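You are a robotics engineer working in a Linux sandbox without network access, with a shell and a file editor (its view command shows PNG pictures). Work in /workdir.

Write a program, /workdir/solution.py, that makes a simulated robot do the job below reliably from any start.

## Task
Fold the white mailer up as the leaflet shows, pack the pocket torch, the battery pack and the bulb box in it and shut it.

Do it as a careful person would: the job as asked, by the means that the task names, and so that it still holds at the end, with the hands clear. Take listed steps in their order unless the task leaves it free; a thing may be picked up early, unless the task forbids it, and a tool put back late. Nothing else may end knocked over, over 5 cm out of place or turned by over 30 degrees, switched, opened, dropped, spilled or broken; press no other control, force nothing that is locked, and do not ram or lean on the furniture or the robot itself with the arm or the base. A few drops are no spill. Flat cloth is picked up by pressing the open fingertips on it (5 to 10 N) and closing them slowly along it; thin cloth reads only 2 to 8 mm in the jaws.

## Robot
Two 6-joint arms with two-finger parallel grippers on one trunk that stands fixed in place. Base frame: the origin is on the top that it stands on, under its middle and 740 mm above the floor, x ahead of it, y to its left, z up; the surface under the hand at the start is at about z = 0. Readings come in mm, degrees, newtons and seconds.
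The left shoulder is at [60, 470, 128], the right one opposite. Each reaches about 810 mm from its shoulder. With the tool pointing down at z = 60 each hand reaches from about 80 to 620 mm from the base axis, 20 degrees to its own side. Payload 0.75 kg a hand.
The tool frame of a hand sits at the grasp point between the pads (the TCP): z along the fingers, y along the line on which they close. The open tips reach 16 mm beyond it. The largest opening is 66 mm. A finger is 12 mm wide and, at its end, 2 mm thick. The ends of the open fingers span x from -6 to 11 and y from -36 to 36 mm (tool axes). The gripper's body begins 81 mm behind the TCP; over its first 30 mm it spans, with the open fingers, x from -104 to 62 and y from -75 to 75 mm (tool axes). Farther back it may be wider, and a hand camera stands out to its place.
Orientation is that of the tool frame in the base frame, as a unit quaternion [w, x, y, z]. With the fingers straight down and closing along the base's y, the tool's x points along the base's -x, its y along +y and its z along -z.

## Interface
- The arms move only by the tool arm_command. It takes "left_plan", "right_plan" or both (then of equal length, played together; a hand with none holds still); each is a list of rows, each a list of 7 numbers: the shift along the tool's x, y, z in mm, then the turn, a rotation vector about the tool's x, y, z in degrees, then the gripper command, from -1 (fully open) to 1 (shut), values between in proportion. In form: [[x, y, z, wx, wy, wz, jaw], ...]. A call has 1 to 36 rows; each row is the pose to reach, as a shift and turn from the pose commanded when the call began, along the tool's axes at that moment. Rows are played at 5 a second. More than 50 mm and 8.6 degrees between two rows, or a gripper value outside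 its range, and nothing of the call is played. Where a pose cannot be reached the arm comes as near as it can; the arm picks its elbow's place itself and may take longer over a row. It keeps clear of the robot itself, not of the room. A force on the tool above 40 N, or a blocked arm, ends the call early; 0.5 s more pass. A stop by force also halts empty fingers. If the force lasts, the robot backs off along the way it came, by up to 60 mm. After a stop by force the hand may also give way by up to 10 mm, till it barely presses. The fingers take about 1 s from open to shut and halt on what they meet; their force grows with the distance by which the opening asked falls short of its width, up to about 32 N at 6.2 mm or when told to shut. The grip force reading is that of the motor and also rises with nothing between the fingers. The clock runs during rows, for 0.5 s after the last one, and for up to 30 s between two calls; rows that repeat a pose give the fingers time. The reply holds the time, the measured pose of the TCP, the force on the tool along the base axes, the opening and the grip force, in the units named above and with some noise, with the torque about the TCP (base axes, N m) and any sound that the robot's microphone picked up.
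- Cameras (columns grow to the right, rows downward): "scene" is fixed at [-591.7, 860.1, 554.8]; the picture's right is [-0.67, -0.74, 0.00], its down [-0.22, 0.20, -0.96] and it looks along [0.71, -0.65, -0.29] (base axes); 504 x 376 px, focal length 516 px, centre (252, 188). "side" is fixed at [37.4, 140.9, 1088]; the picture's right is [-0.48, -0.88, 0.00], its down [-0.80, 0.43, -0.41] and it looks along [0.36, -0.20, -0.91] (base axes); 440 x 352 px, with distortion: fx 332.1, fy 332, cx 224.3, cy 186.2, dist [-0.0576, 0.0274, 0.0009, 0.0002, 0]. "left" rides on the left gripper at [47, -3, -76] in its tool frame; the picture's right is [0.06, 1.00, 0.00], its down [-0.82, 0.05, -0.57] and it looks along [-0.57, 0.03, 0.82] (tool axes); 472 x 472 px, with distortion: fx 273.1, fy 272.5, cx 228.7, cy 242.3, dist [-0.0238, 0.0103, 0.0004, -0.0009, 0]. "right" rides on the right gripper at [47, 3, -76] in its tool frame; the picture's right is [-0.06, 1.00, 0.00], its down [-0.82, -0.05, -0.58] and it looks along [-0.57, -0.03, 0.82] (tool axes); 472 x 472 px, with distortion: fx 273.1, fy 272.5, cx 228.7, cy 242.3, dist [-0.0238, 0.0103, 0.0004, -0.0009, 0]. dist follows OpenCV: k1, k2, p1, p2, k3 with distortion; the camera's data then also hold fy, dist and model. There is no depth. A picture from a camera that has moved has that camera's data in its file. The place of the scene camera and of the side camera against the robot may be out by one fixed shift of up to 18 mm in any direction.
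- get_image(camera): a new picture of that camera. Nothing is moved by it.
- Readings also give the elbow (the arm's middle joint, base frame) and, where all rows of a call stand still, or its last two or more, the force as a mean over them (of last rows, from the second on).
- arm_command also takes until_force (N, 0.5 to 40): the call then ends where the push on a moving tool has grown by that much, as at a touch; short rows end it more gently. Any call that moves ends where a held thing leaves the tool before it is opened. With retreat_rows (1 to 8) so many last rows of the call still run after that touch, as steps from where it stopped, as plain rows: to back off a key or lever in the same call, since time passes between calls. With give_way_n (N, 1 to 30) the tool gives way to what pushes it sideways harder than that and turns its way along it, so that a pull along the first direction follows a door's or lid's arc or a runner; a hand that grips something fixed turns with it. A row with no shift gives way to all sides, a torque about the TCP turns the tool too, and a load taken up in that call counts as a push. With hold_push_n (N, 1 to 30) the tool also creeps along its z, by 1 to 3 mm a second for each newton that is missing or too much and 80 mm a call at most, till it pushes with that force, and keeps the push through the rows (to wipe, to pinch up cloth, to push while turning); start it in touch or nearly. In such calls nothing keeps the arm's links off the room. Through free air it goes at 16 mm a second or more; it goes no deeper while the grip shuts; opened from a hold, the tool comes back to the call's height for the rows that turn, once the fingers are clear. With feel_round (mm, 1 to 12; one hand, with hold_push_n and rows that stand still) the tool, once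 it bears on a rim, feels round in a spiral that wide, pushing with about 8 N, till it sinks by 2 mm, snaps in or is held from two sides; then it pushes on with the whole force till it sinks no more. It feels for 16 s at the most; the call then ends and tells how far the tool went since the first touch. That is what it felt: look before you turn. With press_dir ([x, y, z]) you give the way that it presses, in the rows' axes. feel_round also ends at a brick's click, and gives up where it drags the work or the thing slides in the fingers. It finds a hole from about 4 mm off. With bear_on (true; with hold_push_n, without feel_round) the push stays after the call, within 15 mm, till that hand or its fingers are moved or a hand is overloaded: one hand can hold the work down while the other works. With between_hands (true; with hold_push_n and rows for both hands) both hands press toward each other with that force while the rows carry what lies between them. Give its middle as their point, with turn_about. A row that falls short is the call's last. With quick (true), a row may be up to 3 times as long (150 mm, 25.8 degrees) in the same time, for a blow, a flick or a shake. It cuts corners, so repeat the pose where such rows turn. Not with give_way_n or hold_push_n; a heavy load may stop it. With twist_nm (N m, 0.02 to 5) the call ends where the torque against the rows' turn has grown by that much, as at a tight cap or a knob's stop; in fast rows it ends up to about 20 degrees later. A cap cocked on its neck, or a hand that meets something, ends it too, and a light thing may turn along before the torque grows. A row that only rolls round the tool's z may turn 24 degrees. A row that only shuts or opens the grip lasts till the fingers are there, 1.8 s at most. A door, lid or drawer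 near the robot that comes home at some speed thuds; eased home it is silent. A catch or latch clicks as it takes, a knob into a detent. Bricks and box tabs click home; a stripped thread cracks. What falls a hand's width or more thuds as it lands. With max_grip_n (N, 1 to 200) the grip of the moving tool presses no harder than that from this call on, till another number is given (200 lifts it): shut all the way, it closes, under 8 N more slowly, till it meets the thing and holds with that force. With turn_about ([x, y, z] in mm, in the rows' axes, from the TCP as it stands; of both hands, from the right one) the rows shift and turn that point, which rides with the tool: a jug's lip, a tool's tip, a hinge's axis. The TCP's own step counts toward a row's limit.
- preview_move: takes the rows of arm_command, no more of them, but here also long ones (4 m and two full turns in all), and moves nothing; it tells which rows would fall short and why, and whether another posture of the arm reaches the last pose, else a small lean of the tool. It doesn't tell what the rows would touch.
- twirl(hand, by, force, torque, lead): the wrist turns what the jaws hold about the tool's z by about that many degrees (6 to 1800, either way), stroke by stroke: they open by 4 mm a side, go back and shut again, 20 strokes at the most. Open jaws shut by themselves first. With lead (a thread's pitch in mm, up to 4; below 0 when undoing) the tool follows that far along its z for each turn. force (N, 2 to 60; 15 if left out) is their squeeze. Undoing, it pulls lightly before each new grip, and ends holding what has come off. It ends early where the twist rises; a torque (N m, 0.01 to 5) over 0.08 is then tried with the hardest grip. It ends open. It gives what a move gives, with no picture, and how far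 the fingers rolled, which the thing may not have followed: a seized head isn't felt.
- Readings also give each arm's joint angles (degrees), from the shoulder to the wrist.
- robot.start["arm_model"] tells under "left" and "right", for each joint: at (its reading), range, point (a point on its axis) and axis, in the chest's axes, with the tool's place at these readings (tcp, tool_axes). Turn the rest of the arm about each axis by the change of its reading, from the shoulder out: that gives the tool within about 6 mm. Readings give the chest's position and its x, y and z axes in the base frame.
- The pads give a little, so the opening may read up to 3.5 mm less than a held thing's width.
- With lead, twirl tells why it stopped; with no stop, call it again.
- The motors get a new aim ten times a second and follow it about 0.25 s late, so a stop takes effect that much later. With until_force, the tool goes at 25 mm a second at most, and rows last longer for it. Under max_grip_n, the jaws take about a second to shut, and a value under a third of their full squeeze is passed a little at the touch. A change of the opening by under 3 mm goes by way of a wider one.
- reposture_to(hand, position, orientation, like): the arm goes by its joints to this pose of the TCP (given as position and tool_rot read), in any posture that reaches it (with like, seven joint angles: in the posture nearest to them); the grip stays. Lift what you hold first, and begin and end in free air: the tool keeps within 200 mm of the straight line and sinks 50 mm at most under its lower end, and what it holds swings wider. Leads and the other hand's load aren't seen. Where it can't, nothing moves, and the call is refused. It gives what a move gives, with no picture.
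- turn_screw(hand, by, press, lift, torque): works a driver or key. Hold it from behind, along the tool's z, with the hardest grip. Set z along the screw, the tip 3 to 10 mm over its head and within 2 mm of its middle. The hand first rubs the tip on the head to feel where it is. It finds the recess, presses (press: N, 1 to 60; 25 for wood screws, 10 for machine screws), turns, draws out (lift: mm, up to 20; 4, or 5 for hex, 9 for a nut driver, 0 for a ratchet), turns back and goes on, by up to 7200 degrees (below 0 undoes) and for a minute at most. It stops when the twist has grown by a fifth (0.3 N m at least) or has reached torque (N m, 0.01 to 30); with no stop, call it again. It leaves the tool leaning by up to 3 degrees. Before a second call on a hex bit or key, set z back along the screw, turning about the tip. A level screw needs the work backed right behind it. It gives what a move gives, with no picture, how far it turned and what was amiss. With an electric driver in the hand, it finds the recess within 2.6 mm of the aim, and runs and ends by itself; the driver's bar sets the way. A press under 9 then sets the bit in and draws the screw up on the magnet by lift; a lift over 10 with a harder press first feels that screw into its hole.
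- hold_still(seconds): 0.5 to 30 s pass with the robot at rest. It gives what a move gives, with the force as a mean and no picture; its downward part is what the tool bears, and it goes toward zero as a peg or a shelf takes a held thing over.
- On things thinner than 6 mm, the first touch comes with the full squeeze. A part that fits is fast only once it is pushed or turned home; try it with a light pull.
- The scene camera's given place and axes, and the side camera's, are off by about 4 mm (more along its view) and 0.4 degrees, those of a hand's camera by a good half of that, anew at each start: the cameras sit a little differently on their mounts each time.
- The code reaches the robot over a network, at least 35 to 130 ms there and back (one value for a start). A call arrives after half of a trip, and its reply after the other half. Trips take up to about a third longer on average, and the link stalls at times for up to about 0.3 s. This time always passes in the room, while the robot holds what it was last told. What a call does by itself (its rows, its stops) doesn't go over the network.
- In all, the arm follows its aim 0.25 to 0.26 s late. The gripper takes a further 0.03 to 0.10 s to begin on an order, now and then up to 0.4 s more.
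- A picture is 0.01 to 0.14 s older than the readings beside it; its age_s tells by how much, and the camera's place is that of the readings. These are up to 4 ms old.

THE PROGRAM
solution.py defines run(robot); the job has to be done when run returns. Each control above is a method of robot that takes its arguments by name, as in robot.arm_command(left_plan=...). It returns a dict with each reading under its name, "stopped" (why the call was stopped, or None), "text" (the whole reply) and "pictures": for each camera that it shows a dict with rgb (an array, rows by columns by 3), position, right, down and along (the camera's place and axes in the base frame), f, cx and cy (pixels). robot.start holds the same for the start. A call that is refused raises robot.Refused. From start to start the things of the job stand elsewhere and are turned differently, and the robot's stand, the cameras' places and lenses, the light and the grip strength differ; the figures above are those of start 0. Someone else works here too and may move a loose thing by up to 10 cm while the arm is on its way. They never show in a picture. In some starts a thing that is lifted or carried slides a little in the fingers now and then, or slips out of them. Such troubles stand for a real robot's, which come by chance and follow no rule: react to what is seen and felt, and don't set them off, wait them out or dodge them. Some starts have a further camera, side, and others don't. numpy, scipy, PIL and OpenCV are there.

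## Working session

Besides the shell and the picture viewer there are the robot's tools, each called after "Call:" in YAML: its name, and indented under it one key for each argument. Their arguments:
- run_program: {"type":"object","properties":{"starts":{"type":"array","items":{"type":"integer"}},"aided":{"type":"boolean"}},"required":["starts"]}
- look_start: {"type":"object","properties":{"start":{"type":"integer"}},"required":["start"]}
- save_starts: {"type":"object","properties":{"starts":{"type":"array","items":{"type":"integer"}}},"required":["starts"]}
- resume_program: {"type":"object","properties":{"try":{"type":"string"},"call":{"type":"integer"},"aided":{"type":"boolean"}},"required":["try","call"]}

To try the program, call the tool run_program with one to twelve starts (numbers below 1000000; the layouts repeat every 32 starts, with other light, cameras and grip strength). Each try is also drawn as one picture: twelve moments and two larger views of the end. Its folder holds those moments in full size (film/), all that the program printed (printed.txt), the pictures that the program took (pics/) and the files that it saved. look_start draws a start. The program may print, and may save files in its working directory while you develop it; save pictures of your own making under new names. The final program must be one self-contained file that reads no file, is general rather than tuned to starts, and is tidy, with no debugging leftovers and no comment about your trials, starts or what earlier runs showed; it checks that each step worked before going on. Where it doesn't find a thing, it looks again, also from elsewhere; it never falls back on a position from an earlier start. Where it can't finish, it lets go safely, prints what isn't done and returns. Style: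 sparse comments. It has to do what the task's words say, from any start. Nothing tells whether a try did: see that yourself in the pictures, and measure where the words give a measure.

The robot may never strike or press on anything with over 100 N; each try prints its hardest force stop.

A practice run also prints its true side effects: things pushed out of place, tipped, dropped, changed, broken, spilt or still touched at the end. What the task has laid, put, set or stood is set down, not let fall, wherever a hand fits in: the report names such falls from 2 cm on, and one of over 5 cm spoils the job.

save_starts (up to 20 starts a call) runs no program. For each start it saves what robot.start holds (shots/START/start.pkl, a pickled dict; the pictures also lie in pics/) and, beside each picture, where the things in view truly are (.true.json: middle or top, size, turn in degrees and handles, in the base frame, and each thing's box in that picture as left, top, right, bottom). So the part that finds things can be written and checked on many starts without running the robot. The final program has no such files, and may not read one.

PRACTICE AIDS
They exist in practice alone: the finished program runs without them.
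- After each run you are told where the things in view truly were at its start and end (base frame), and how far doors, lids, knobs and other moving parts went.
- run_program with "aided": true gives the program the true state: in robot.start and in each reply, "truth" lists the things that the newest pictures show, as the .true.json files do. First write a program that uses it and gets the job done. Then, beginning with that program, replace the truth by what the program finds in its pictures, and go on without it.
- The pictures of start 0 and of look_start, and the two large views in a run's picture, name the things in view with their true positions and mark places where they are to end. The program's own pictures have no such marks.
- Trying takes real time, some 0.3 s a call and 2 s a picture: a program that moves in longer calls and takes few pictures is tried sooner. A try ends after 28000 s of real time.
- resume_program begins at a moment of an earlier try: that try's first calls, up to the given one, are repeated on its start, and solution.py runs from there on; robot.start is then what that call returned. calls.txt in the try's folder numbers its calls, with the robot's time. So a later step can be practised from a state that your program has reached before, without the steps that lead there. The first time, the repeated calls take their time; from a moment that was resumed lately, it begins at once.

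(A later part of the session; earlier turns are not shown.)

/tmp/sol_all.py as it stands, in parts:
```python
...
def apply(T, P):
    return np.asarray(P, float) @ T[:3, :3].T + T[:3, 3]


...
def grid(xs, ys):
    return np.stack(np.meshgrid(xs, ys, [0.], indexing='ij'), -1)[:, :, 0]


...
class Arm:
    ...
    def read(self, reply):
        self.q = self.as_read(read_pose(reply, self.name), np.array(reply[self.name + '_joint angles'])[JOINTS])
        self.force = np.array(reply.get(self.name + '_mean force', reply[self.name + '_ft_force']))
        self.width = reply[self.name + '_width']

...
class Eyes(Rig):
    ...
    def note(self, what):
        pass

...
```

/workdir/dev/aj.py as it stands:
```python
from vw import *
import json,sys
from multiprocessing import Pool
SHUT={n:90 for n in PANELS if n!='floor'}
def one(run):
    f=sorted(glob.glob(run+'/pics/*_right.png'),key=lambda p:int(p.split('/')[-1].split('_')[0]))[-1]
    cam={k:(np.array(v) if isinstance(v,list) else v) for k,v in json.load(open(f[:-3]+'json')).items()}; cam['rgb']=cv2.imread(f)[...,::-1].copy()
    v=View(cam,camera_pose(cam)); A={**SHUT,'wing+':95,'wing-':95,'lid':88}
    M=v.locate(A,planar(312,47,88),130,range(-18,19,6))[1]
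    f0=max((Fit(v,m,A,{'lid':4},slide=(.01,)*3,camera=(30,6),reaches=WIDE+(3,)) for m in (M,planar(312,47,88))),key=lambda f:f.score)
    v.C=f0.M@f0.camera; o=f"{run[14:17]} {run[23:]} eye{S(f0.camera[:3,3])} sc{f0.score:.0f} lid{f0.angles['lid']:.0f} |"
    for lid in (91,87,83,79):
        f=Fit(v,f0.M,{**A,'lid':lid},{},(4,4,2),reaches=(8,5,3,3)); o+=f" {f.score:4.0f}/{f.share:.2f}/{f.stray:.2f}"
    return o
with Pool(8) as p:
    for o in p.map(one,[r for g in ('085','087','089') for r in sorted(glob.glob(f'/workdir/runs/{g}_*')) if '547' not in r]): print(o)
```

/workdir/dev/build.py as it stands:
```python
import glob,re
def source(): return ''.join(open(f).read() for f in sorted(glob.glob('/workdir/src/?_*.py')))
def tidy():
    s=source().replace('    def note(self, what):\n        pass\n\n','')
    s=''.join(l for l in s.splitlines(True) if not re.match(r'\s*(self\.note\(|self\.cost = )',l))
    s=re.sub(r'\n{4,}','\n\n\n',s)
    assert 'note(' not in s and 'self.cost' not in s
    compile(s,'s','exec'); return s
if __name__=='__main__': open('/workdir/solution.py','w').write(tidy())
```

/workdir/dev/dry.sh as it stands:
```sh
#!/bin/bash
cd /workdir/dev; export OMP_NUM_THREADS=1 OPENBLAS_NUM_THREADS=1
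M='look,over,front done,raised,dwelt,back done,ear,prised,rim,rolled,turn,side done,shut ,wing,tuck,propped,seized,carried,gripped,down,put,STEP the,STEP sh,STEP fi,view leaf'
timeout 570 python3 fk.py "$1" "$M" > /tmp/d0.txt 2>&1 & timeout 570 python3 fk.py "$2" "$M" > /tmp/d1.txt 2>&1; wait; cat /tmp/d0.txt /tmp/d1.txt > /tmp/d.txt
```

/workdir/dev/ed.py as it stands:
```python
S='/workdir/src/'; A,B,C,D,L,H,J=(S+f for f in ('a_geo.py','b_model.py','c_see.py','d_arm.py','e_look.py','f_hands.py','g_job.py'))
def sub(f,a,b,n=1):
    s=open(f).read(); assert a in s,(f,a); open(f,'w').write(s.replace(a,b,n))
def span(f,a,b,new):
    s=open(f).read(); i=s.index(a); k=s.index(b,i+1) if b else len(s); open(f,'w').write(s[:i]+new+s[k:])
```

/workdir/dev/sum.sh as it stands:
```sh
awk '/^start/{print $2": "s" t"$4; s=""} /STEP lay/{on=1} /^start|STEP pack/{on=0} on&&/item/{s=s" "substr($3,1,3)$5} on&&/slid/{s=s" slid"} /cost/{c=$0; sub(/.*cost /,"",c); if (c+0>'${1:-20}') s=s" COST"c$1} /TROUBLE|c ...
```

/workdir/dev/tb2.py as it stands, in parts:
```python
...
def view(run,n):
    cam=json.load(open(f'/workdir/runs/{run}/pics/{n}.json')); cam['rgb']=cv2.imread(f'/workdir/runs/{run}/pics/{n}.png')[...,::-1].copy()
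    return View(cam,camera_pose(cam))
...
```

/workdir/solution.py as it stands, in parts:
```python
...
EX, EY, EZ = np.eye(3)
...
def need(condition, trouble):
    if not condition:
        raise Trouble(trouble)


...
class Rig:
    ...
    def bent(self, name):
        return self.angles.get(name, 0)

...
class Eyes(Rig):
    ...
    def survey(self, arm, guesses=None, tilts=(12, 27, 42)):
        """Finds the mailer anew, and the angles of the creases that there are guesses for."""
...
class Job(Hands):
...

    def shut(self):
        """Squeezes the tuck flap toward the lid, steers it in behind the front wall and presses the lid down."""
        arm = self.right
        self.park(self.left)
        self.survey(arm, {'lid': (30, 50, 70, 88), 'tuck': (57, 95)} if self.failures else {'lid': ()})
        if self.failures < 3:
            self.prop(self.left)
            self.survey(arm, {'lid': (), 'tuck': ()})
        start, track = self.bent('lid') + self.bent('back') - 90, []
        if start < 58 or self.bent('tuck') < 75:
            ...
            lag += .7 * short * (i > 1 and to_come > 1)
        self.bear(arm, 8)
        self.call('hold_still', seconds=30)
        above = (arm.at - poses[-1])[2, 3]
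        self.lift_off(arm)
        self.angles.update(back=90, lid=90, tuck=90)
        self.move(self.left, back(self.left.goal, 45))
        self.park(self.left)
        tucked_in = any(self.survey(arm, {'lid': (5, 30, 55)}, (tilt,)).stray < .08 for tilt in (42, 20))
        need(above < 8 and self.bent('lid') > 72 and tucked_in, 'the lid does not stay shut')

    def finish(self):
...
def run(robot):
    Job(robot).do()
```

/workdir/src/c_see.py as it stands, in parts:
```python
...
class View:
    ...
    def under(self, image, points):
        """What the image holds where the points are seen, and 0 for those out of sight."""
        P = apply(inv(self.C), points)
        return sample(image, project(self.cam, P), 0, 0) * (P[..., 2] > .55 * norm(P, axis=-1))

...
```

```bash
cd /workdir/dev; python3 - <<'E'
s=open('aj.py').read()
a=s.index("    for lid in (91"); b=s.index("    return o")
s=s[:a]+'''    P=apply(f0.M,grid(np.r_[-70:-14:3,15:71:3],np.arange(-58,-46))+[0,0,64])
    m=v.under(v.maps[2],P).max(1); r=v.under(v.robot.astype(np.float32),P).max(1)==0
    o+=f" n{r.sum()} mean{m[r].mean():.2f} share{(m[r]>.7).mean():.2f}"
'''+s[b:]
open('aj2.py','w').write(s)
E
grep -n "def under" -A6 ../src/c_see.py; timeout 300 python3 aj2.py
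```

```text
54:    def under(self, image, points):
55-        """What the image holds where the points are seen, and 0 for those out of sight."""
56-        P = apply(inv(self.C), points)
57-        return sample(image, project(self.cam, P), 0, 0) * (P[..., 2] > .55 * norm(P, axis=-1))
58-
59-    def onto(self, pixels, z):
60-        cam, eye = self.cam, self.C[:3, 3]
085 513 eye(-168,3,218) sc155 lid85 | n32 mean0.52 share0.28
085 515 eye(-165,3,219) sc153 lid86 | n19 mean0.00 share0.00
085 516 eye(-169,2,218) sc166 lid85 | n25 mean1.11 share1.00
085 517 eye(-168,-12,221) sc150 lid83 | n35 mean1.25 share1.00
085 518 eye(-158,71,214) sc171 lid88 | n38 mean0.71 share0.53
085 520 eye(-171,7,219) sc151 lid85 | n33 mean1.05 share1.00
085 521 eye(-165,-1,216) sc181 lid85 | n27 mean0.93 share0.89
085 522 eye(-155,77,212) sc166 lid88 | n38 mean0.77 share0.66
085 523 eye(-162,62,210) sc159 lid88 | n38 mean0.73 share0.61
085 524 eye(-171,-3,221) sc184 lid85 | n35 mean1.03 share0.97
085 525 eye(-166,55,214) sc215 lid88 | n28 mean0.65 share0.43
085 526 eye(-163,4,220) sc162 lid85 | n34 mean0.82 share0.68
087 528 eye(-170,-1,218) sc157 lid85 | n26 mean1.00 share1.00
087 533 eye(-152,80,217) sc154 lid88 | n38 mean0.66 share0.37
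087 536 eye(-159,68,214) sc175 lid88 | n38 mean0.49 share0.11
087 537 eye(-157,86,208) sc163 lid88 | n38 mean0.06 share0.00
087 538 eye(-165,-1,220) sc153 lid84 | n34 mean0.00 share0.00
087 539 eye(-170,-6,220) sc154 lid84 | n34 mean1.32 share1.00
087 540 eye(-163,12,219) sc154 lid85 | n33 mean1.00 share0.94
087 541 eye(-160,71,213) sc161 lid88 | n38 mean0.58 share0.16
087 542 eye(-166,56,213) sc211 lid88 | n27 mean0.60 share0.33
087 544 eye(-164,11,217) sc142 lid85 | n33 mean0.55 share0.36
087 551 eye(-164,56,214) sc199 lid88 | n38 mean0.59 share0.39
089 576 eye(-165,2,217) sc158 lid85 | n36 mean1.09 share1.00
089 577 eye(-171,4,217) sc152 lid85 | n36 mean1.12 share0.94
089 579 eye(-166,6,215) sc154 lid85 | n35 mean1.03 share0.97
089 583 eye(-162,56,217) sc191 lid88 | n38 mean0.63 share0.47
089 585 eye(-168,1,218) sc155 lid85 | n34 mean1.23 share1.00
089 586 eye(-166,-9,220) sc181 lid85 | n28 mean1.13 share1.00
089 590 eye(-170,6,217) sc155 lid85 | n36 mean1.17 share1.00
089 595 eye(-160,-18,222) sc142 lid83 | n35 mean1.11 share1.00
089 601 eye(-165,1,216) sc152 lid85 | n19 mean0.00 share0.00
089 602 eye(-167,0,217) sc164 lid85 | n27 mean1.03 share1.00
089 604 eye(-167,-2,217) sc156 lid85 | n36 mean1.24 share1.00
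089 607 eye(-169,0,216) sc175 lid85 | n29 mean1.14 share1.00
```

```bash
cd /workdir/dev; python3 - <<'E'
from ed import *
sub(J,"""    def shut(self):
""","""    def flush(self, arm, tilt):
        \"\"\"Looks whether the tuck flap is in and the lid down: one that stands open hides the front wall's cut edge.\"\"\"
        fit = self.survey(arm, {'lid': (5, 30, 55)}, (tilt,))
        edge = apply(fit.M, grid(range(-70, 71, 4), range(-58, -46)) + 64 * EZ)
        shown = fit.view.under(fit.view.maps[2] * (fit.view.robot == 0), edge).max(1).mean()
        self.note(f'view edge {shown:.2f}')
        return self.bent('lid') > 72 and fit.stray < .08 and shown > .16

    def shut(self):
""")
sub(J,"""        tucked_in = any(self.survey(arm, {'lid': (5, 30, 55)}, (tilt,)).stray < .08 for tilt in (42, 20))
        need(above < 8 and self.bent('lid') > 72 and tucked_in, 'the lid does not stay shut')
""","""        need(any(self.flush(arm, tilt) for tilt in (42, 20)) and above < 8, 'the lid does not stay shut')
""")
s=open('aj.py').read()
a=s.index("    for lid in (91"); b=s.index("    return o")
s=s[:a]+'''    edge = apply(f0.M, grid(range(-70, 71, 4), range(-58, -46)) + 64 * EZ)
    o=f"{run[23:]}:{v.under(v.maps[2] * (v.robot == 0), edge).max(1).mean():.2f}"
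'''+s[b:]
open('aj2.py','w').write(s)
E
python3 aj2.py | tr '\n' ' '; python3 build.py; awk 'length>120' ../solution.py; timeout 400 ./dry.sh '[5]' '[2]'; sh sum.sh; tail -n4 /tmp/d0.txt; sed -n '/def shut/,/def finish/p' ../solution.py
```

```text
513:0.40 515:0.00 516:0.97 517:1.14 518:0.61 520:0.88 521:0.89 522:0.65 523:0.68 524:0.90 525:0.50 526:0.66 528:0.94 533:0.56 536:0.41 537:0.05 538:0.00 539:1.14 540:0.77 541:0.51 542:0.44 544:0.44 551:0.51 576:0.94 577:0.99 579:0.96 583:0.55 585:1.04 586:1.09 590:1.04 595:1.03 601:0.00 602:0.95 604:1.19 607:1.13 5:  bul(198,-427) bul(270,-485) slid slid slid slid slid COST27:275 COST29:320 COST25:376 COST24:409 AttributeError: 'F' object has no attribute 'M' t969
2:  bat(231,-447) bat(495,-380) slid slid COST27:218 COST29:262 COST26:318 COST23:351 AttributeError: 'F' object has no attribute 'M' t895
    edge = apply(fit.M, grid(range(-70, 71, 4), range(-58, -46)) + 64 * EZ)
                 ^^^^^
AttributeError: 'F' object has no attribute 'M'
start 5 time 969 calls 606 cpu 25
    def shut(self):
        """Squeezes the tuck flap toward the lid, steers it in behind the front wall and presses the lid down."""
        arm = self.right
        self.park(self.left)
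        self.survey(arm, {'lid': (30, 50, 70, 88), 'tuck': (57, 95)} if self.failures else {'lid': ()})
        if self.failures < 3:
            self.prop(self.left)
            self.survey(arm, {'lid': (), 'tuck': ()})
        start, track = self.bent('lid') + self.bent('back') - 90, []
        if start < 58 or self.bent('tuck') < 75:
            steps = [(0, 80), (0, 100), (20, 114)]
            steps += [(lid, 122 + 3 * self.failures) for lid in (26, 28, 40, 50, 58, 64, 69)]
            track = [self.wedge('tuck', {}, 33, 0, 118)] * 2
            for lid, tuck in steps:
                angles = {'back': 90, 'lid': max(lid, min(start, 48)), 'tuck': tuck}
                track.append(self.wedge('tuck', angles, 33, 0, 124 + 5 * (lid > 50)))
        for lid, tilt in ((72, 150), (78, 160), (84, 168), (90, 170), (93, 170)):
            angles = {'back': 90, 'lid': lid}
            track.append((on_flap('lid', angles, 67, 0, 2.5), crease('tuck', angles), tilt, 62))
        track[0] = (track[0][0] + track[0][1][:3, :3] @ [28, 0, -35], *track[0][1:])
        poses = self.sweep(arm, track, ['lid', *LID_FLAPS], leans=(0, 15, 30, 45))
        lag, propped = np.zeros(3), self.left.at
        for i in range(1, len(poses)):
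            to_come = len(poses) - 1 - i
            lag *= min(1, (26 if to_come > 4 else 12) / (norm(lag) + .01))
            lag[:2] *= to_come != 4
            T = pose(None, (self.left.at - propped)[:3, 3]) @ poses[i]
            self.move(arm, pose(None, lag) @ T, openings=[abs(track[i][3])], mm=7, degrees=3)
            short = (T - arm.at)[:3, 3]
            need(to_come not in (5, 6) or short[2] > -8, 'the tuck flap has landed on the front wall')
            # the push eases off once the flap has given way: bent too far, it would not hold the lid down
            lag[:2] *= np.interp(short @ (self.M @ track[i][1])[:3, 0], (-6, 1), (1, 0)) if to_come > 4 else 1
            lag += .7 * short * (i > 1 and to_come > 1)
        self.bear(arm, 8)
        self.call('hold_still', seconds=30)
        above = (arm.at - poses[-1])[2, 3]
        self.lift_off(arm)
        self.angles.update(back=90, lid=90, tuck=90)
        self.move(self.left, back(self.left.goal, 45))
        self.park(self.left)
        need(any(self.flush(arm, tilt) for tilt in (42, 20)) and above < 8, 'the lid does not stay shut')

    def finish(self):
```

```bash
cd /workdir/dev; python3 - <<'E'
from ed import *
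span(J,"    def flush(self, arm, tilt):","    def shut(self):",'''    def check_lid(self, arm):
        """The tuck flap has to be in and the lid down: one that stands ajar hides the front wall's cut edge."""
        steep, slant = (self.survey(arm, {'lid': (5, 30, 55)}, (tilt,)) for tilt in (20, 42))
        need(self.bent('lid') > 72 and min(steep.stray, slant.stray) < .08, 'the lid does not stay shut')
        edge = apply(self.M, grid(range(-70, 71, 4), range(-58, -46)) + 64 * EZ)
        self.note(f'view edge {slant.view.under(slant.view.maps[2] * (slant.view.robot == 0), edge).max(1).mean():.2f}')
        shown = slant.view.under(slant.view.maps[2] * (slant.view.robot == 0), edge)
        need(shown.max(1).mean() > .16, 'the lid stands ajar')

''')
sub(J,"""        need(any(self.flush(arm, tilt) for tilt in (42, 20)) and above < 8, 'the lid does not stay shut')
""","""        need(above < 8, 'the lid does not go down')
        self.check_lid(arm)
""")
E
grep -n "class F" -B2 -A8 fk.py | head -40; grep -n "^class" fk.py
```

```text
2-from hx import *
3-import hx
4:class Fake:
5-    class Refused(Exception): pass
6-    def __init__(s,n):
7-        s.start=pickle.load(open(f'/workdir/shots/{n}/start.pkl','rb')); s.t=0
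8-        s.T={t['name']:t for c in ('scene','side') for t in json.load(open(f'/workdir/shots/{n}/pics/000_{c}.true.json'))['things']}
9:class F: good=True; wrong=False; matched=share=bare=stray=0
10-class Dry(Dev):
11-    def call(s,name,**k):
12-        f=s.robot; s.n+=1
13-        if name=='arm_command': f.t+=.6+.2*len(k.get('left_plan',k.get('right_plan')))
14-        if name=='reposture_to': f.t+=2
15-        if name=='hold_still': f.t+=k['seconds']
16-        s.clock=f.t
17-        for h in ('left','right'):
4:class Fake:
9:class F: good=True; wrong=False; matched=share=bare=stray=0
10:class Dry(Dev):
```

```bash
cd /workdir/dev; python3 - <<'E'
from ed import *
sub(J,"""        need(above < 8, 'the lid does not go down')
        self.check_lid(arm)
""","""        self.check_lid(arm)
        need(above < 8, 'the lid does not go down')
""")
s=open('fk.py').read()
s=s.replace("class F: good=True; wrong=False; matched=share=bare=stray=0","""class V:
    maps=(0,0,np.ones((4,4))); robot=np.zeros((4,4))
    def under(s,im,P): return np.ones(P.shape[:-1])
class F: good=True; wrong=False; matched=share=bare=stray=0; view=V()""")
open('fk.py','w').write(s)
E
python3 build.py; awk 'length>120' ../solution.py; timeout 400 ./dry.sh '[5]' '[2]'; sh sum.sh; tail -qn2 /tmp/d[01].txt; sed -n '/def check_lid/,/def shut/p' ../solution.py; cd ..; cp solution.py bak/solution_090.py; rm -rf bak/src_090; cp -r src bak/src_090
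```

```text
5:  bul(198,-427) bul(270,-485) slid slid slid slid slid COST27:275 COST29:320 COST25:376 COST24:409 AttributeError: 'V' object has no attribute 'under' t971
2:  bat(231,-447) bat(495,-380) slid slid COST27:218 COST29:262 COST26:318 COST23:351 AttributeError: 'V' object has no attribute 'under' t897
AttributeError: 'V' object has no attribute 'under'
start 5 time 971 calls 608 cpu 24
AttributeError: 'V' object has no attribute 'under'
start 2 time 897 calls 552 cpu 22
    def check_lid(self, arm):
        """The tuck flap has to be in and the lid down: one that stands ajar hides the front wall's cut edge."""
        steep, slant = (self.survey(arm, {'lid': (5, 30, 55)}, (tilt,)) for tilt in (20, 42))
        need(self.bent('lid') > 72 and min(steep.stray, slant.stray) < .08, 'the lid does not stay shut')
        edge = apply(self.M, grid(range(-70, 71, 4), range(-58, -46)) + 64 * EZ)
        shown = slant.view.under(slant.view.maps[2] * (slant.view.robot == 0), edge)
        need(shown.max(1).mean() > .16, 'the lid stands ajar')

    def shut(self):
```

```bash
cd /workdir/dev; grep -n "\bV\b" fk.py; sed -i 's/^class V:$/class VV:/; s/view=V()$/view=VV()/' fk.py; grep -n "\bV\b\|VV" fk.py
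```

```text
9:class V:
12:class F: good=True; wrong=False; matched=share=bare=stray=0; view=V()
49:    def survey(s,arm,guesses=None,tilts=(12,27,42)): s.viewpoint(arm,guesses or {},260,tilts); s.n+=1; s.doubts=[]; f=F(); f.view=type('V',(),dict(find=lambda *a:[(0,s.M)]))(); return f
9:class VV:
12:class F: good=True; wrong=False; matched=share=bare=stray=0; view=VV()
49:    def survey(s,arm,guesses=None,tilts=(12,27,42)): s.viewpoint(arm,guesses or {},260,tilts); s.n+=1; s.doubts=[]; f=F(); f.view=type('V',(),dict(find=lambda *a:[(0,s.M)]))(); return f
```

```bash
cd /workdir/dev; sed -i "s/f.view=type('V',(),dict/f.view=type('V',(VV,),dict/" fk.py; timeout 400 ./dry.sh '[5]' '[2]'; sh sum.sh; tail -qn2 /tmp/d[01].txt; cmp ../solution.py ../bak/solution_090.py && echo same
```

```text
5:  bul(198,-427) bul(270,-485) slid slid slid slid slid COST27:275 COST29:320 COST25:376 COST24:409 t978
2:  bat(231,-447) bat(495,-380) slid slid COST27:218 COST29:262 COST26:318 COST23:351 t903
The mailer is folded, packed and shut.
start 5 time 978 calls 613 cpu 24
The mailer is folded, packed and shut.
start 2 time 903 calls 557 cpu 21
same
```

Call:
run_program:
  starts: [608,611,615,617,619,621,626,630,633,634,636,665]

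```text
start 608: the program ran to its end; ended at 1457 s after 852 calls; force stops 0; side effects: none; picture: runs/090_start608/film.png
truly, at the start (base frame, mm): white mailer middle [230.0, -233.0, 2.0], turned -92.0 degrees; pocket torch middle [424.0, 51.0, 9.0], turned 81.0 degrees; white mailer inside top [234.0, -233.0, 3.0], turned -92.0 degrees; battery pack middle [329.0, -509.0, 8.0], turned -26.0 degrees; bulb box middle [358.0, -428.0, 8.0], turned 8.0 degrees; white mailer left inner wall middle [238.0, -44.0, 2.0], turned to 0.0 degrees (shut 90.0, open 0.0); white mailer left wall top middle [236.0, -78.0, 2.0], turned to 0.0 degrees (shut 90.0, open 0.0); white mailer left outer wall middle [235.0, -113.0, 2.0], turned to -0.0 degrees (shut 90.0, open 0.0); white mailer right back ear middle [307.0, -344.0, 2.0], turned to 0.0 degrees (shut 90.0, open 0.0); white mailer left back ear middle [317.0, -128.0, 2.0], turned to 0.0 degrees (shut 90.0, open 0.0); white mailer right wall top middle [223.0, -387.0, 2.0], turned to 0.0 degrees (shut 90.0, open 0.0); white mailer right lid wing middle [392.0, -340.0, 2.0], turned to 0.0 degrees (shut 90.0, open 0.0); white mailer right outer wall middle [224.0, -352.0, 2.0], turned to -0.0 degrees (shut 90.0, open 0.0); white mailer right inner wall middle [221.0, -421.0, 2.0], turned to 0.0 degrees (shut 90.0, open 0.0); white mailer left front ear middle [152.0, -121.0, 2.0], turned to -0.0 degrees (shut 90.0, open 0.0); white mailer left lid wing middle [400.0, -140.0, 2.0], turned to 0.0 degrees (shut 90.0, open 0.0)
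truly, at the end (base frame, mm): white mailer middle [219.0, 61.0, 2.0], turned 79.0 degrees; pocket torch middle [186.0, 80.0, 12.0], turned 79.0 degrees; white mailer inside top [215.0, 62.0, 3.0], turned 79.0 degrees; bulb box middle [221.0, 12.0, 11.0], turned -13.0 degrees; reflector cup middle [328.0, 360.0, 12.0], turned -90.0 degrees; reflector cup middle [328.0, 435.0, 12.0], turned -90.0 degrees; lens disc middle [408.0, 360.0, 9.0], turned -90.0 degrees; lens disc middle [408.0, 435.0, 9.0], turned -90.0 degrees; lens disc middle [408.0, 285.0, 9.0], turned -90.0 degrees; lamp module middle [258.0, 285.0, 8.0], turned -90.0 degrees; alloy thumb nut middle [483.0, 380.0, 9.0], turned 90.0 degrees; driver block middle [503.0, 440.0, 13.0], turned -90.0 degrees; switch cap middle [488.0, 285.0, 8.0], turned -90.0 degrees; white mailer right lid wing middle [237.0, 133.0, 75.0], turned to 96.2 degrees (shut 90.0, open 0.0); white mailer right wall top middle [235.0, 145.0, 65.0], turned to 82.2 degrees (shut 90.0, open 0.0); alloy thumb nut middle [533.0, 335.0, 9.0], turned 90.0 degrees
truly, parts that move: white mailer left inner wall turns from 90 (shut) to 0 (open) degrees: 0 at the start, 0 to 111 on the way, 97.5 at the end; white mailer left wall top turns from 90 (shut) to 0 (open) degrees: 0 at the start, -0.9 to 98.1 on the way, 81.7 at the end; white mailer left outer wall turns from 90 (shut) to 0 (open) degrees: -0 at the start, -0.1 to 90.4 on the way, 89.6 at the end; white mailer right back ear turns from 90 (shut) to 0 (open) degrees: 0 at the start, -22.4 to 141.6 on the way, 89.5 at the end; white mailer left back ear turns from 90 (shut) to 0 (open) degrees: 0 at the start, -22.4 to 150.4 on the way, 89.5 at the end; white mailer right wall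 top turns from 90 (shut) to 0 (open) degrees: 0 at the start, -0.7 to 98.3 on the way, 82.2 at the end; white mailer right lid wing turns from 90 (shut) to 0 (open) degrees: 0 at the start, 0 to 164.9 on the way, 96.2 at the end; white mailer right outer wall turns from 90 (shut) to 0 (open) degrees: -0 at the start, -0.1 to 90.4 on the way, 89.6 at the end
At shutting: the lid does not stay shut
At shutting: the lid does not stay shut
At shutting: the tuck flap has landed on the front wall
At shutting: the lid does not stay shut
At shutting: the lid does not stay shut
Not done: shutting

start 611: the program ran to its end; ended at 1487 s after 835 calls; force stops 0; side effects: none; picture: runs/090_start611/film.png
truly, at the start (base frame, mm): white mailer middle [207.0, -201.0, 2.0], turned -90.0 degrees; pocket torch middle [383.0, 174.0, 9.0], turned 20.0 degrees; white mailer inside top [211.0, -201.0, 3.0], turned -90.0 degrees; battery pack middle [245.0, -477.0, 8.0], turned 49.0 degrees; bulb box middle [545.0, -406.0, 8.0], turned 41.0 degrees; lens disc middle [408.0, 435.0, 9.0], turned -90.0 degrees; reflector cup middle [328.0, 435.0, 12.0], turned -90.0 degrees; driver block middle [503.0, 440.0, 13.0], turned -90.0 degrees; lens disc middle [408.0, 360.0, 9.0], turned -90.0 degrees; alloy thumb nut middle [483.0, 380.0, 9.0], turned 90.0 degrees; reflector cup middle [328.0, 360.0, 12.0], turned -90.0 degrees; white mailer right lid wing middle [374.0, -300.0, 2.0], turned to 0.0 degrees (shut 90.0, open 0.0); lamp module middle [258.0, 435.0, 8.0], turned -90.0 degrees; white mailer right back ear middle [290.0, -309.0, 2.0], turned to 0.0 degrees (shut 90.0, open 0.0); white mailer right inner wall middle [208.0, -390.0, 2.0], turned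 to 0.0 degrees (shut 90.0, open 0.0); lamp module middle [258.0, 360.0, 8.0], turned -90.0 degrees
truly, at the end (base frame, mm): white mailer middle [219.0, 101.0, 2.0], turned 55.0 degrees; pocket torch middle [197.0, 126.0, 12.0], turned 58.0 degrees; white mailer inside top [216.0, 103.0, 3.0], turned 55.0 degrees; battery pack middle [245.0, 111.0, 11.0], turned 55.0 degrees; bulb box middle [199.0, 54.0, 11.0], turned 141.0 degrees; reflector cup middle [328.0, 360.0, 12.0], turned -90.0 degrees; lens disc middle [408.0, 360.0, 9.0], turned -90.0 degrees; reflector cup middle [328.0, 435.0, 12.0], turned -90.0 degrees; reflector cup middle [328.0, 285.0, 12.0], turned -90.0 degrees; lens disc middle [408.0, 435.0, 9.0], turned -90.0 degrees; lamp module middle [258.0, 360.0, 8.0], turned -90.0 degrees; lens disc middle [408.0, 285.0, 9.0], turned -90.0 degrees; white mailer right lid wing middle [265.0, 160.0, 75.0], turned to 94.7 degrees (shut 90.0, open 0.0); white mailer right wall top middle [268.0, 171.0, 65.0], turned to 80.7 degrees (shut 90.0, open 0.0); lamp module middle [258.0, 435.0, 8.0], turned -90.0 degrees; alloy thumb nut middle [483.0, 380.0, 9.0], turned 90.0 degrees
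truly, parts that move: white mailer right lid wing turns from 90 (shut) to 0 (open) degrees: 0 at the start, -1.4 to 164.6 on the way, 94.7 at the end; white mailer right back ear turns from 90 (shut) to 0 (open) degrees: 0 at the start, -22.9 to 139.5 on the way, 89.5 at the end; white mailer right inner wall turns from 90 (shut) to 0 (open) degrees: 0 at the start, 0 to 111 on the way, 98.6 at the end; white mailer back wall turns from 90 (shut) to 0 (open) degrees: -0 at the start, -0 to 146.1 on the way, 91.2 at the end; white mailer right outer wall turns from 90 (shut) to 0 (open) degrees: -0 at the start, -0.1 to 90.4 on the way, 89.6 at the end; white mailer right wall top turns from 90 (shut) to 0 (open) degrees: 0 at the start, -0.6 to 97.4 on the way, 80.7 at the end; white mailer front wall turns from 90 (shut) to 0 (open) degrees: 0 at the start, 0 to 147.8 on the way, 91.2 at the end; white mailer lid turns from 90 (shut) to 0 (open) degrees: -0 at the start, -5.7 to 87 on the way, 53.8 at the end
At shutting: the tuck flap has landed on the front wall
At shutting: the tuck flap has landed on the front wall
At shutting: the lid does not stay shut
At shutting: the lid does not stay shut
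At shutting: the lid does not stay shut
Not done: shutting

start 615: the program ran to its end; ended at 1206 s after 688 calls; force stops 0; side effects: none; picture: runs/090_start615/film.png
truly, at the start (base frame, mm): white mailer middle [253.0, -169.0, 2.0], turned -102.0 degrees; pocket torch middle [201.0, 99.0, 9.0], turned -114.0 degrees; white mailer inside top [257.0, -170.0, 3.0], turned -102.0 degrees; battery pack middle [318.0, -445.0, 8.0], turned 100.0 degrees; bulb box middle [537.0, -446.0, 8.0], turned -146.0 degrees; lens disc middle [408.0, 435.0, 9.0], turned -90.0 degrees; reflector cup middle [328.0, 435.0, 12.0], turned -90.0 degrees; driver block middle [503.0, 440.0, 13.0], turned -90.0 degrees; lens disc middle [408.0, 360.0, 9.0], turned -90.0 degrees; alloy thumb nut middle [483.0, 380.0, 9.0], turned 90.0 degrees; reflector cup middle [328.0, 360.0, 12.0], turned -90.0 degrees; white mailer right lid wing middle [396.0, -301.0, 2.0], turned to 0.0 degrees (shut 90.0, open 0.0); white mailer right back ear middle [312.0, -292.0, 2.0], turned to 0.0 degrees (shut 90.0, open 0.0); lamp module middle [258.0, 435.0, 8.0], turned -90.0 degrees; white mailer right inner wall middle [215.0, -354.0, 2.0], turned to 0.0 degrees (shut 90.0, open 0.0); white mailer right wall top middle [222.0, -320.0, 2.0], turned to 0.0 degrees (shut 90.0, open 0.0)
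truly, at the end (base frame, mm): white mailer middle [317.0, 50.0, 2.0], turned 89.0 degrees; pocket torch middle [288.0, 61.0, 12.0], turned -91.0 degrees; white mailer inside top [313.0, 50.0, 3.0], turned 89.0 degrees; battery pack middle [334.0, 74.0, 11.0], turned 85.0 degrees; bulb box middle [329.0, 10.0, 11.0], turned 179.0 degrees; reflector cup middle [328.0, 360.0, 12.0], turned -90.0 degrees; reflector cup middle [328.0, 435.0, 12.0], turned -90.0 degrees; lens disc middle [408.0, 360.0, 9.0], turned -90.0 degrees; lens disc middle [408.0, 435.0, 9.0], turned -90.0 degrees; lamp module middle [258.0, 360.0, 8.0], turned -90.0 degrees; reflector cup middle [328.0, 285.0, 12.0], turned -90.0 degrees; lamp module middle [258.0, 435.0, 8.0], turned -90.0 degrees; lens disc middle [408.0, 285.0, 9.0], turned -90.0 degrees; alloy thumb nut middle [483.0, 380.0, 9.0], turned 90.0 degrees; lamp module middle [258.0, 285.0, 8.0], turned -90.0 degrees; driver block middle [503.0, 440.0, 13.0], turned -90.0 degrees
truly, parts that move: white mailer right lid wing turns from 90 (shut) to 0 (open) degrees: 0 at the start, -0.7 to 164.5 on the way, 95.6 at the end; white mailer right back ear turns from 90 (shut) to 0 (open) degrees: 0 at the start, -23.6 to 139.5 on the way, 89.5 at the end; white mailer right inner wall turns from 90 (shut) to 0 (open) degrees: 0 at the start, 0 to 108.8 on the way, 98.9 at the end; white mailer right wall top turns from 90 (shut) to 0 (open) degrees: 0 at the start, -0.6 to 98.7 on the way, 80.4 at the end; white mailer right outer wall turns from 90 (shut) to 0 (open) degrees: -0 at the start, -0.1 to 90.4 on the way, 89.6 at the end; white mailer back wall turns from 90 (shut) to 0 (open) degrees: -0 at the start, -0 to 146.4 on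 the way, 91.2 at the end; white mailer right front ear turns from 90 (shut) to 0 (open) degrees: -0 at the start, -40.1 to 153.3 on the way, 89.5 at the end; white mailer front wall turns from 90 (shut) to 0 (open) degrees: 0 at the start, 0 to 149.9 on the way, 89.1 at the end
The mailer is folded, packed and shut.

start 617: the program ran to its end; ended at 1160 s after 669 calls; force stops 0; side effects: none; picture: runs/090_start617/film.png
truly, at the start (base frame, mm): white mailer middle [175.0, -313.0, 2.0], turned -5.0 degrees; pocket torch middle [318.0, 93.0, 9.0], turned -18.0 degrees; white mailer inside top [175.0, -309.0, 3.0], turned -5.0 degrees; battery pack middle [334.0, -423.0, 8.0], turned -133.0 degrees; bulb box middle [426.0, -396.0, 8.0], turned 92.0 degrees; white mailer tuck flap middle [197.0, -69.0, 2.0], turned to -0.0 degrees (shut 90.0, open 0.0); white mailer right lid wing middle [290.0, -157.0, 2.0], turned to 0.0 degrees (shut 90.0, open 0.0); white mailer right front ear middle [275.0, -405.0, 2.0], turned to -0.0 degrees (shut 90.0, open 0.0); white mailer lid middle [190.0, -147.0, 2.0], turned to -0.0 degrees (shut 90.0, open 0.0); white mailer right wall top middle [329.0, -327.0, 2.0], turned to 0.0 degrees (shut 90.0, open 0.0); white mailer right inner wall middle [363.0, -330.0, 2.0], turned to 0.0 degrees (shut 90.0, open 0.0); white mailer right outer wall middle [294.0, -324.0, 2.0], turned to -0.0 degrees (shut 90.0, open 0.0); white mailer front wall middle [167.0, -396.0, 2.0], turned to 0.0 degrees (shut 90.0, open 0.0); mailer leaflet middle [556.0, -115.0, 133.0], turned -77.0 degrees; white mailer left lid wing middle [90.0, -138.0, 2.0], turned to 0.0 degrees (shut 90.0, open 0.0); white mailer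 right back ear middle [290.0, -241.0, 2.0], turned to 0.0 degrees (shut 90.0, open 0.0)
truly, at the end (base frame, mm): white mailer middle [288.0, 55.0, 2.0], turned 86.0 degrees; pocket torch middle [265.0, 75.0, 12.0], turned -98.0 degrees; battery pack middle [305.0, 77.0, 11.0], turned 83.0 degrees; bulb box middle [294.0, 13.0, 11.0], turned 175.0 degrees; lens disc middle [358.0, 360.0, 9.0], turned -90.0 degrees; lens disc middle [358.0, 435.0, 9.0], turned -90.0 degrees; reflector cup middle [278.0, 360.0, 12.0], turned -90.0 degrees; alloy thumb nut middle [433.0, 380.0, 9.0], turned 90.0 degrees; reflector cup middle [278.0, 435.0, 12.0], turned -90.0 degrees; lens disc middle [358.0, 285.0, 9.0], turned -90.0 degrees; driver block middle [453.0, 440.0, 13.0], turned -90.0 degrees; reflector cup middle [278.0, 285.0, 12.0], turned -90.0 degrees; switch cap middle [438.0, 285.0, 8.0], turned -90.0 degrees; lamp module middle [208.0, 360.0, 8.0], turned -90.0 degrees; alloy thumb nut middle [483.0, 335.0, 9.0], turned 90.0 degrees; lamp module middle [208.0, 435.0, 8.0], turned -90.0 degrees
truly, parts that move: white mailer tuck flap turns from 90 (shut) to 0 (open) degrees: -0 at the start, -0 to 115.7 on the way, 88.2 at the end; white mailer right lid wing turns from 90 (shut) to 0 (open) degrees: 0 at the start, -0.6 to 172 on the way, 97.1 at the end; white mailer right front ear turns from 90 (shut) to 0 (open) degrees: -0 at the start, -36.6 to 153.7 on the way, 89.5 at the end; white mailer lid turns from 90 (shut) to 0 (open) degrees: -0 at the start, -10.3 to 91.4 on the way, 91.4 at the end; white mailer right wall top turns from 90 (shut) to 0 (open) degrees: 0 at the start, -0.4 to 95.4 on the way, 84.2 at the end; white mailer right inner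 wall turns from 90 (shut) to 0 (open) degrees: 0 at the start, 0 to 110.9 on the way, 95.1 at the end; white mailer right outer wall turns from 90 (shut) to 0 (open) degrees: -0 at the start, -0.1 to 90.4 on the way, 89.6 at the end; white mailer front wall turns from 90 (shut) to 0 (open) degrees: 0 at the start, 0 to 149 on the way, 89.1 at the end
At laying the blank ready: the mailer is not where it was
At laying the blank ready: the mailer is not where it was
The mailer is folded, packed and shut.

start 619: the program ran to its end; ended at 1178 s after 682 calls; force stops 0; side effects: none; picture: runs/090_start619/film.png
truly, at the start (base frame, mm): white mailer middle [250.0, -264.0, 2.0], turned -43.0 degrees; pocket torch middle [264.0, 122.0, 9.0], turned -9.0 degrees; white mailer inside top [253.0, -261.0, 3.0], turned -43.0 degrees; battery pack middle [428.0, -514.0, 8.0], turned -77.0 degrees; bulb box middle [496.0, -287.0, 8.0], turned 134.0 degrees; white mailer left lid wing middle [291.0, -74.0, 2.0], turned to 0.0 degrees (shut 90.0, open 0.0); white mailer left back ear middle [228.0, -130.0, 2.0], turned to 0.0 degrees (shut 90.0, open 0.0); white mailer right wall top middle [363.0, -370.0, 2.0], turned to 0.0 degrees (shut 90.0, open 0.0); white mailer tuck flap middle [418.0, -85.0, 2.0], turned to -0.0 degrees (shut 90.0, open 0.0); white mailer right outer wall middle [337.0, -346.0, 2.0], turned to -0.0 degrees (shut 90.0, open 0.0); white mailer right inner wall middle [388.0, -393.0, 2.0], turned to 0.0 degrees (shut 90.0, open 0.0); white mailer lid middle [364.0, -143.0, 2.0], turned to -0.0 degrees (shut 90.0, open 0.0); white mailer right front ear middle [272.0, -398.0, 2.0], turned to -0.0 degrees (shut 90.0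, open 0.0); white mailer right back ear middle [385.0, -278.0, 2.0], turned to 0.0 degrees (shut 90.0, open 0.0); white mailer back wall middle [307.0, -203.0, 2.0], turned to -0.0 degrees (shut 90.0, open 0.0); white mailer front wall middle [193.0, -325.0, 2.0], turned to 0.0 degrees (shut 90.0, open 0.0)
truly, at the end (base frame, mm): white mailer middle [316.0, 43.0, 2.0], turned 90.0 degrees; pocket torch middle [286.0, 55.0, 12.0], turned 90.0 degrees; white mailer inside top [312.0, 43.0, 3.0], turned 90.0 degrees; battery pack middle [331.0, 65.0, 11.0], turned -88.0 degrees; bulb box middle [324.0, 0.0, 11.0], turned -180.0 degrees; reflector cup middle [328.0, 360.0, 12.0], turned -90.0 degrees; reflector cup middle [328.0, 435.0, 12.0], turned -90.0 degrees; lens disc middle [408.0, 360.0, 9.0], turned -90.0 degrees; lens disc middle [408.0, 435.0, 9.0], turned -90.0 degrees; reflector cup middle [328.0, 285.0, 12.0], turned -90.0 degrees; lamp module middle [258.0, 360.0, 8.0], turned -90.0 degrees; lens disc middle [408.0, 285.0, 9.0], turned -90.0 degrees; lamp module middle [258.0, 285.0, 8.0], turned -90.0 degrees; alloy thumb nut middle [483.0, 380.0, 9.0], turned 90.0 degrees; driver block middle [503.0, 440.0, 13.0], turned -90.0 degrees; switch cap middle [488.0, 285.0, 8.0], turned -90.0 degrees
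truly, parts that move: white mailer left lid wing turns from 90 (shut) to 0 (open) degrees: 0 at the start, -0.4 to 162.5 on the way, 94 at the end; white mailer left back ear turns from 90 (shut) to 0 (open) degrees: 0 at the start, -15.6 to 152.9 on the way, 89.5 at the end; white mailer right wall top turns from 90 (shut) to 0 (open) degrees: 0 at the start, -1.2 to 97.1 on the way, 80.4 at the end; white mailer tuck flap turns from 90 (shut) to 0 (open) degrees: -0 at the start, -0 to 135.3 on the way, 90.9 at the end; white mailer right outer wall turns from 90 (shut) to 0 (open) degrees: -0 at the start, -1.2 to 90.4 on the way, 89.6 at the end; white mailer right inner wall turns from 90 (shut) to 0 (open) degrees: 0 at the start, 0 to 109.8 on the way, 98.9 at the end; white mailer lid turns from 90 (shut) to 0 (open) degrees: -0 at the start, -7.3 to 91.4 on the way, 88.7 at the end; white mailer right front ear turns from 90 (shut) to 0 (open) degrees: -0 at the start, -29.6 to 150.3 on the way, 89.5 at the end
The mailer is folded, packed and shut.

start 621: the program ran to its end; ended at 1157 s after 667 calls; force stops 0; side effects: none; picture: runs/090_start621/film.png
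truly, at the start (base frame, mm): white mailer middle [256.0, -268.0, 2.0], turned -32.0 degrees; pocket torch middle [317.0, 92.0, 9.0], turned -81.0 degrees; white mailer inside top [259.0, -265.0, 3.0], turned -32.0 degrees; battery pack middle [223.0, -475.0, 8.0], turned 175.0 degrees; bulb box middle [484.0, -437.0, 8.0], turned 155.0 degrees; lens disc middle [408.0, 435.0, 9.0], turned -90.0 degrees; reflector cup middle [328.0, 435.0, 12.0], turned -90.0 degrees; white mailer right front ear middle [304.0, -396.0, 2.0], turned to -0.0 degrees (shut 90.0, open 0.0); white mailer right wall top middle [388.0, -350.0, 2.0], turned to 0.0 degrees (shut 90.0, open 0.0); driver block middle [503.0, 440.0, 13.0], turned -90.0 degrees; white mailer right outer wall middle [358.0, -332.0, 2.0], turned to -0.0 degrees (shut 90.0, open 0.0); white mailer right inner wall middle [417.0, -369.0, 2.0], turned to 0.0 degrees (shut 90.0, open 0.0); lens disc middle [408.0, 360.0, 9.0], turned -90.0 degrees; alloy thumb nut middle [483.0, 380.0, 9.0], turned 90.0 degrees; reflector cup middle [328.0, 360.0, 12.0], turned -90.0 degrees; lamp module middle [258.0, 435.0, 8.0], turned -90.0 degrees
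truly, at the end (base frame, mm): white mailer middle [292.0, 50.0, 2.0], turned 84.0 degrees; pocket torch middle [267.0, 66.0, 12.0], turned -102.0 degrees; white mailer inside top [288.0, 50.0, 3.0], turned 84.0 degrees; battery pack middle [308.0, 72.0, 11.0], turned 82.0 degrees; bulb box middle [294.0, 12.0, 11.0], turned 175.0 degrees; reflector cup middle [328.0, 435.0, 12.0], turned -90.0 degrees; lens disc middle [408.0, 360.0, 9.0], turned -90.0 degrees; lens disc middle [408.0, 435.0, 9.0], turned -90.0 degrees; reflector cup middle [328.0, 285.0, 12.0], turned -90.0 degrees; lamp module middle [258.0, 435.0, 8.0], turned -90.0 degrees; lamp module middle [258.0, 285.0, 8.0], turned -90.0 degrees; alloy thumb nut middle [483.0, 380.0, 9.0], turned 90.0 degrees; driver block middle [503.0, 440.0, 13.0], turned -90.0 degrees; alloy thumb nut middle [533.0, 335.0, 9.0], turned 90.0 degrees; white mailer right wall top middle [301.0, 135.0, 65.0], turned to 80.9 degrees (shut 90.0, open 0.0); white mailer right outer wall middle [301.0, 138.0, 33.0], turned to 89.6 degrees (shut 90.0, open 0.0)
truly, parts that move: white mailer right front ear turns from 90 (shut) to 0 (open) degrees: -0 at the start, -33.3 to 153 on the way, 89.5 at the end; white mailer right wall top turns from 90 (shut) to 0 (open) degrees: 0 at the start, -0.6 to 96.4 on the way, 80.9 at the end; white mailer right outer wall turns from 90 (shut) to 0 (open) degrees: -0 at the start, -0.1 to 90.4 on the way, 89.6 at the end; white mailer right inner wall turns from 90 (shut) to 0 (open) degrees: 0 at the start, 0 to 110.6 on the way, 98.4 at the end; white mailer back wall turns from 90 (shut) to 0 (open) degrees: -0 at the start, -0 to 144.9 on the way, 91.2 at the end; white mailer front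 wall turns from 90 (shut) to 0 (open) degrees: 0 at the start, 0 to 148.2 on the way, 89 at the end; white mailer left outer wall turns from 90 (shut) to 0 (open) degrees: -0 at the start, -0.1 to 90.4 on the way, 89.6 at the end; white mailer left back ear turns from 90 (shut) to 0 (open) degrees: 0 at the start, -19.7 to 147.2 on the way, 89.5 at the end
The mailer is folded, packed and shut.

start 626: the program ran to its end; ended at 1141 s after 667 calls; force stops 0; side effects: none; picture: runs/090_start626/film.png
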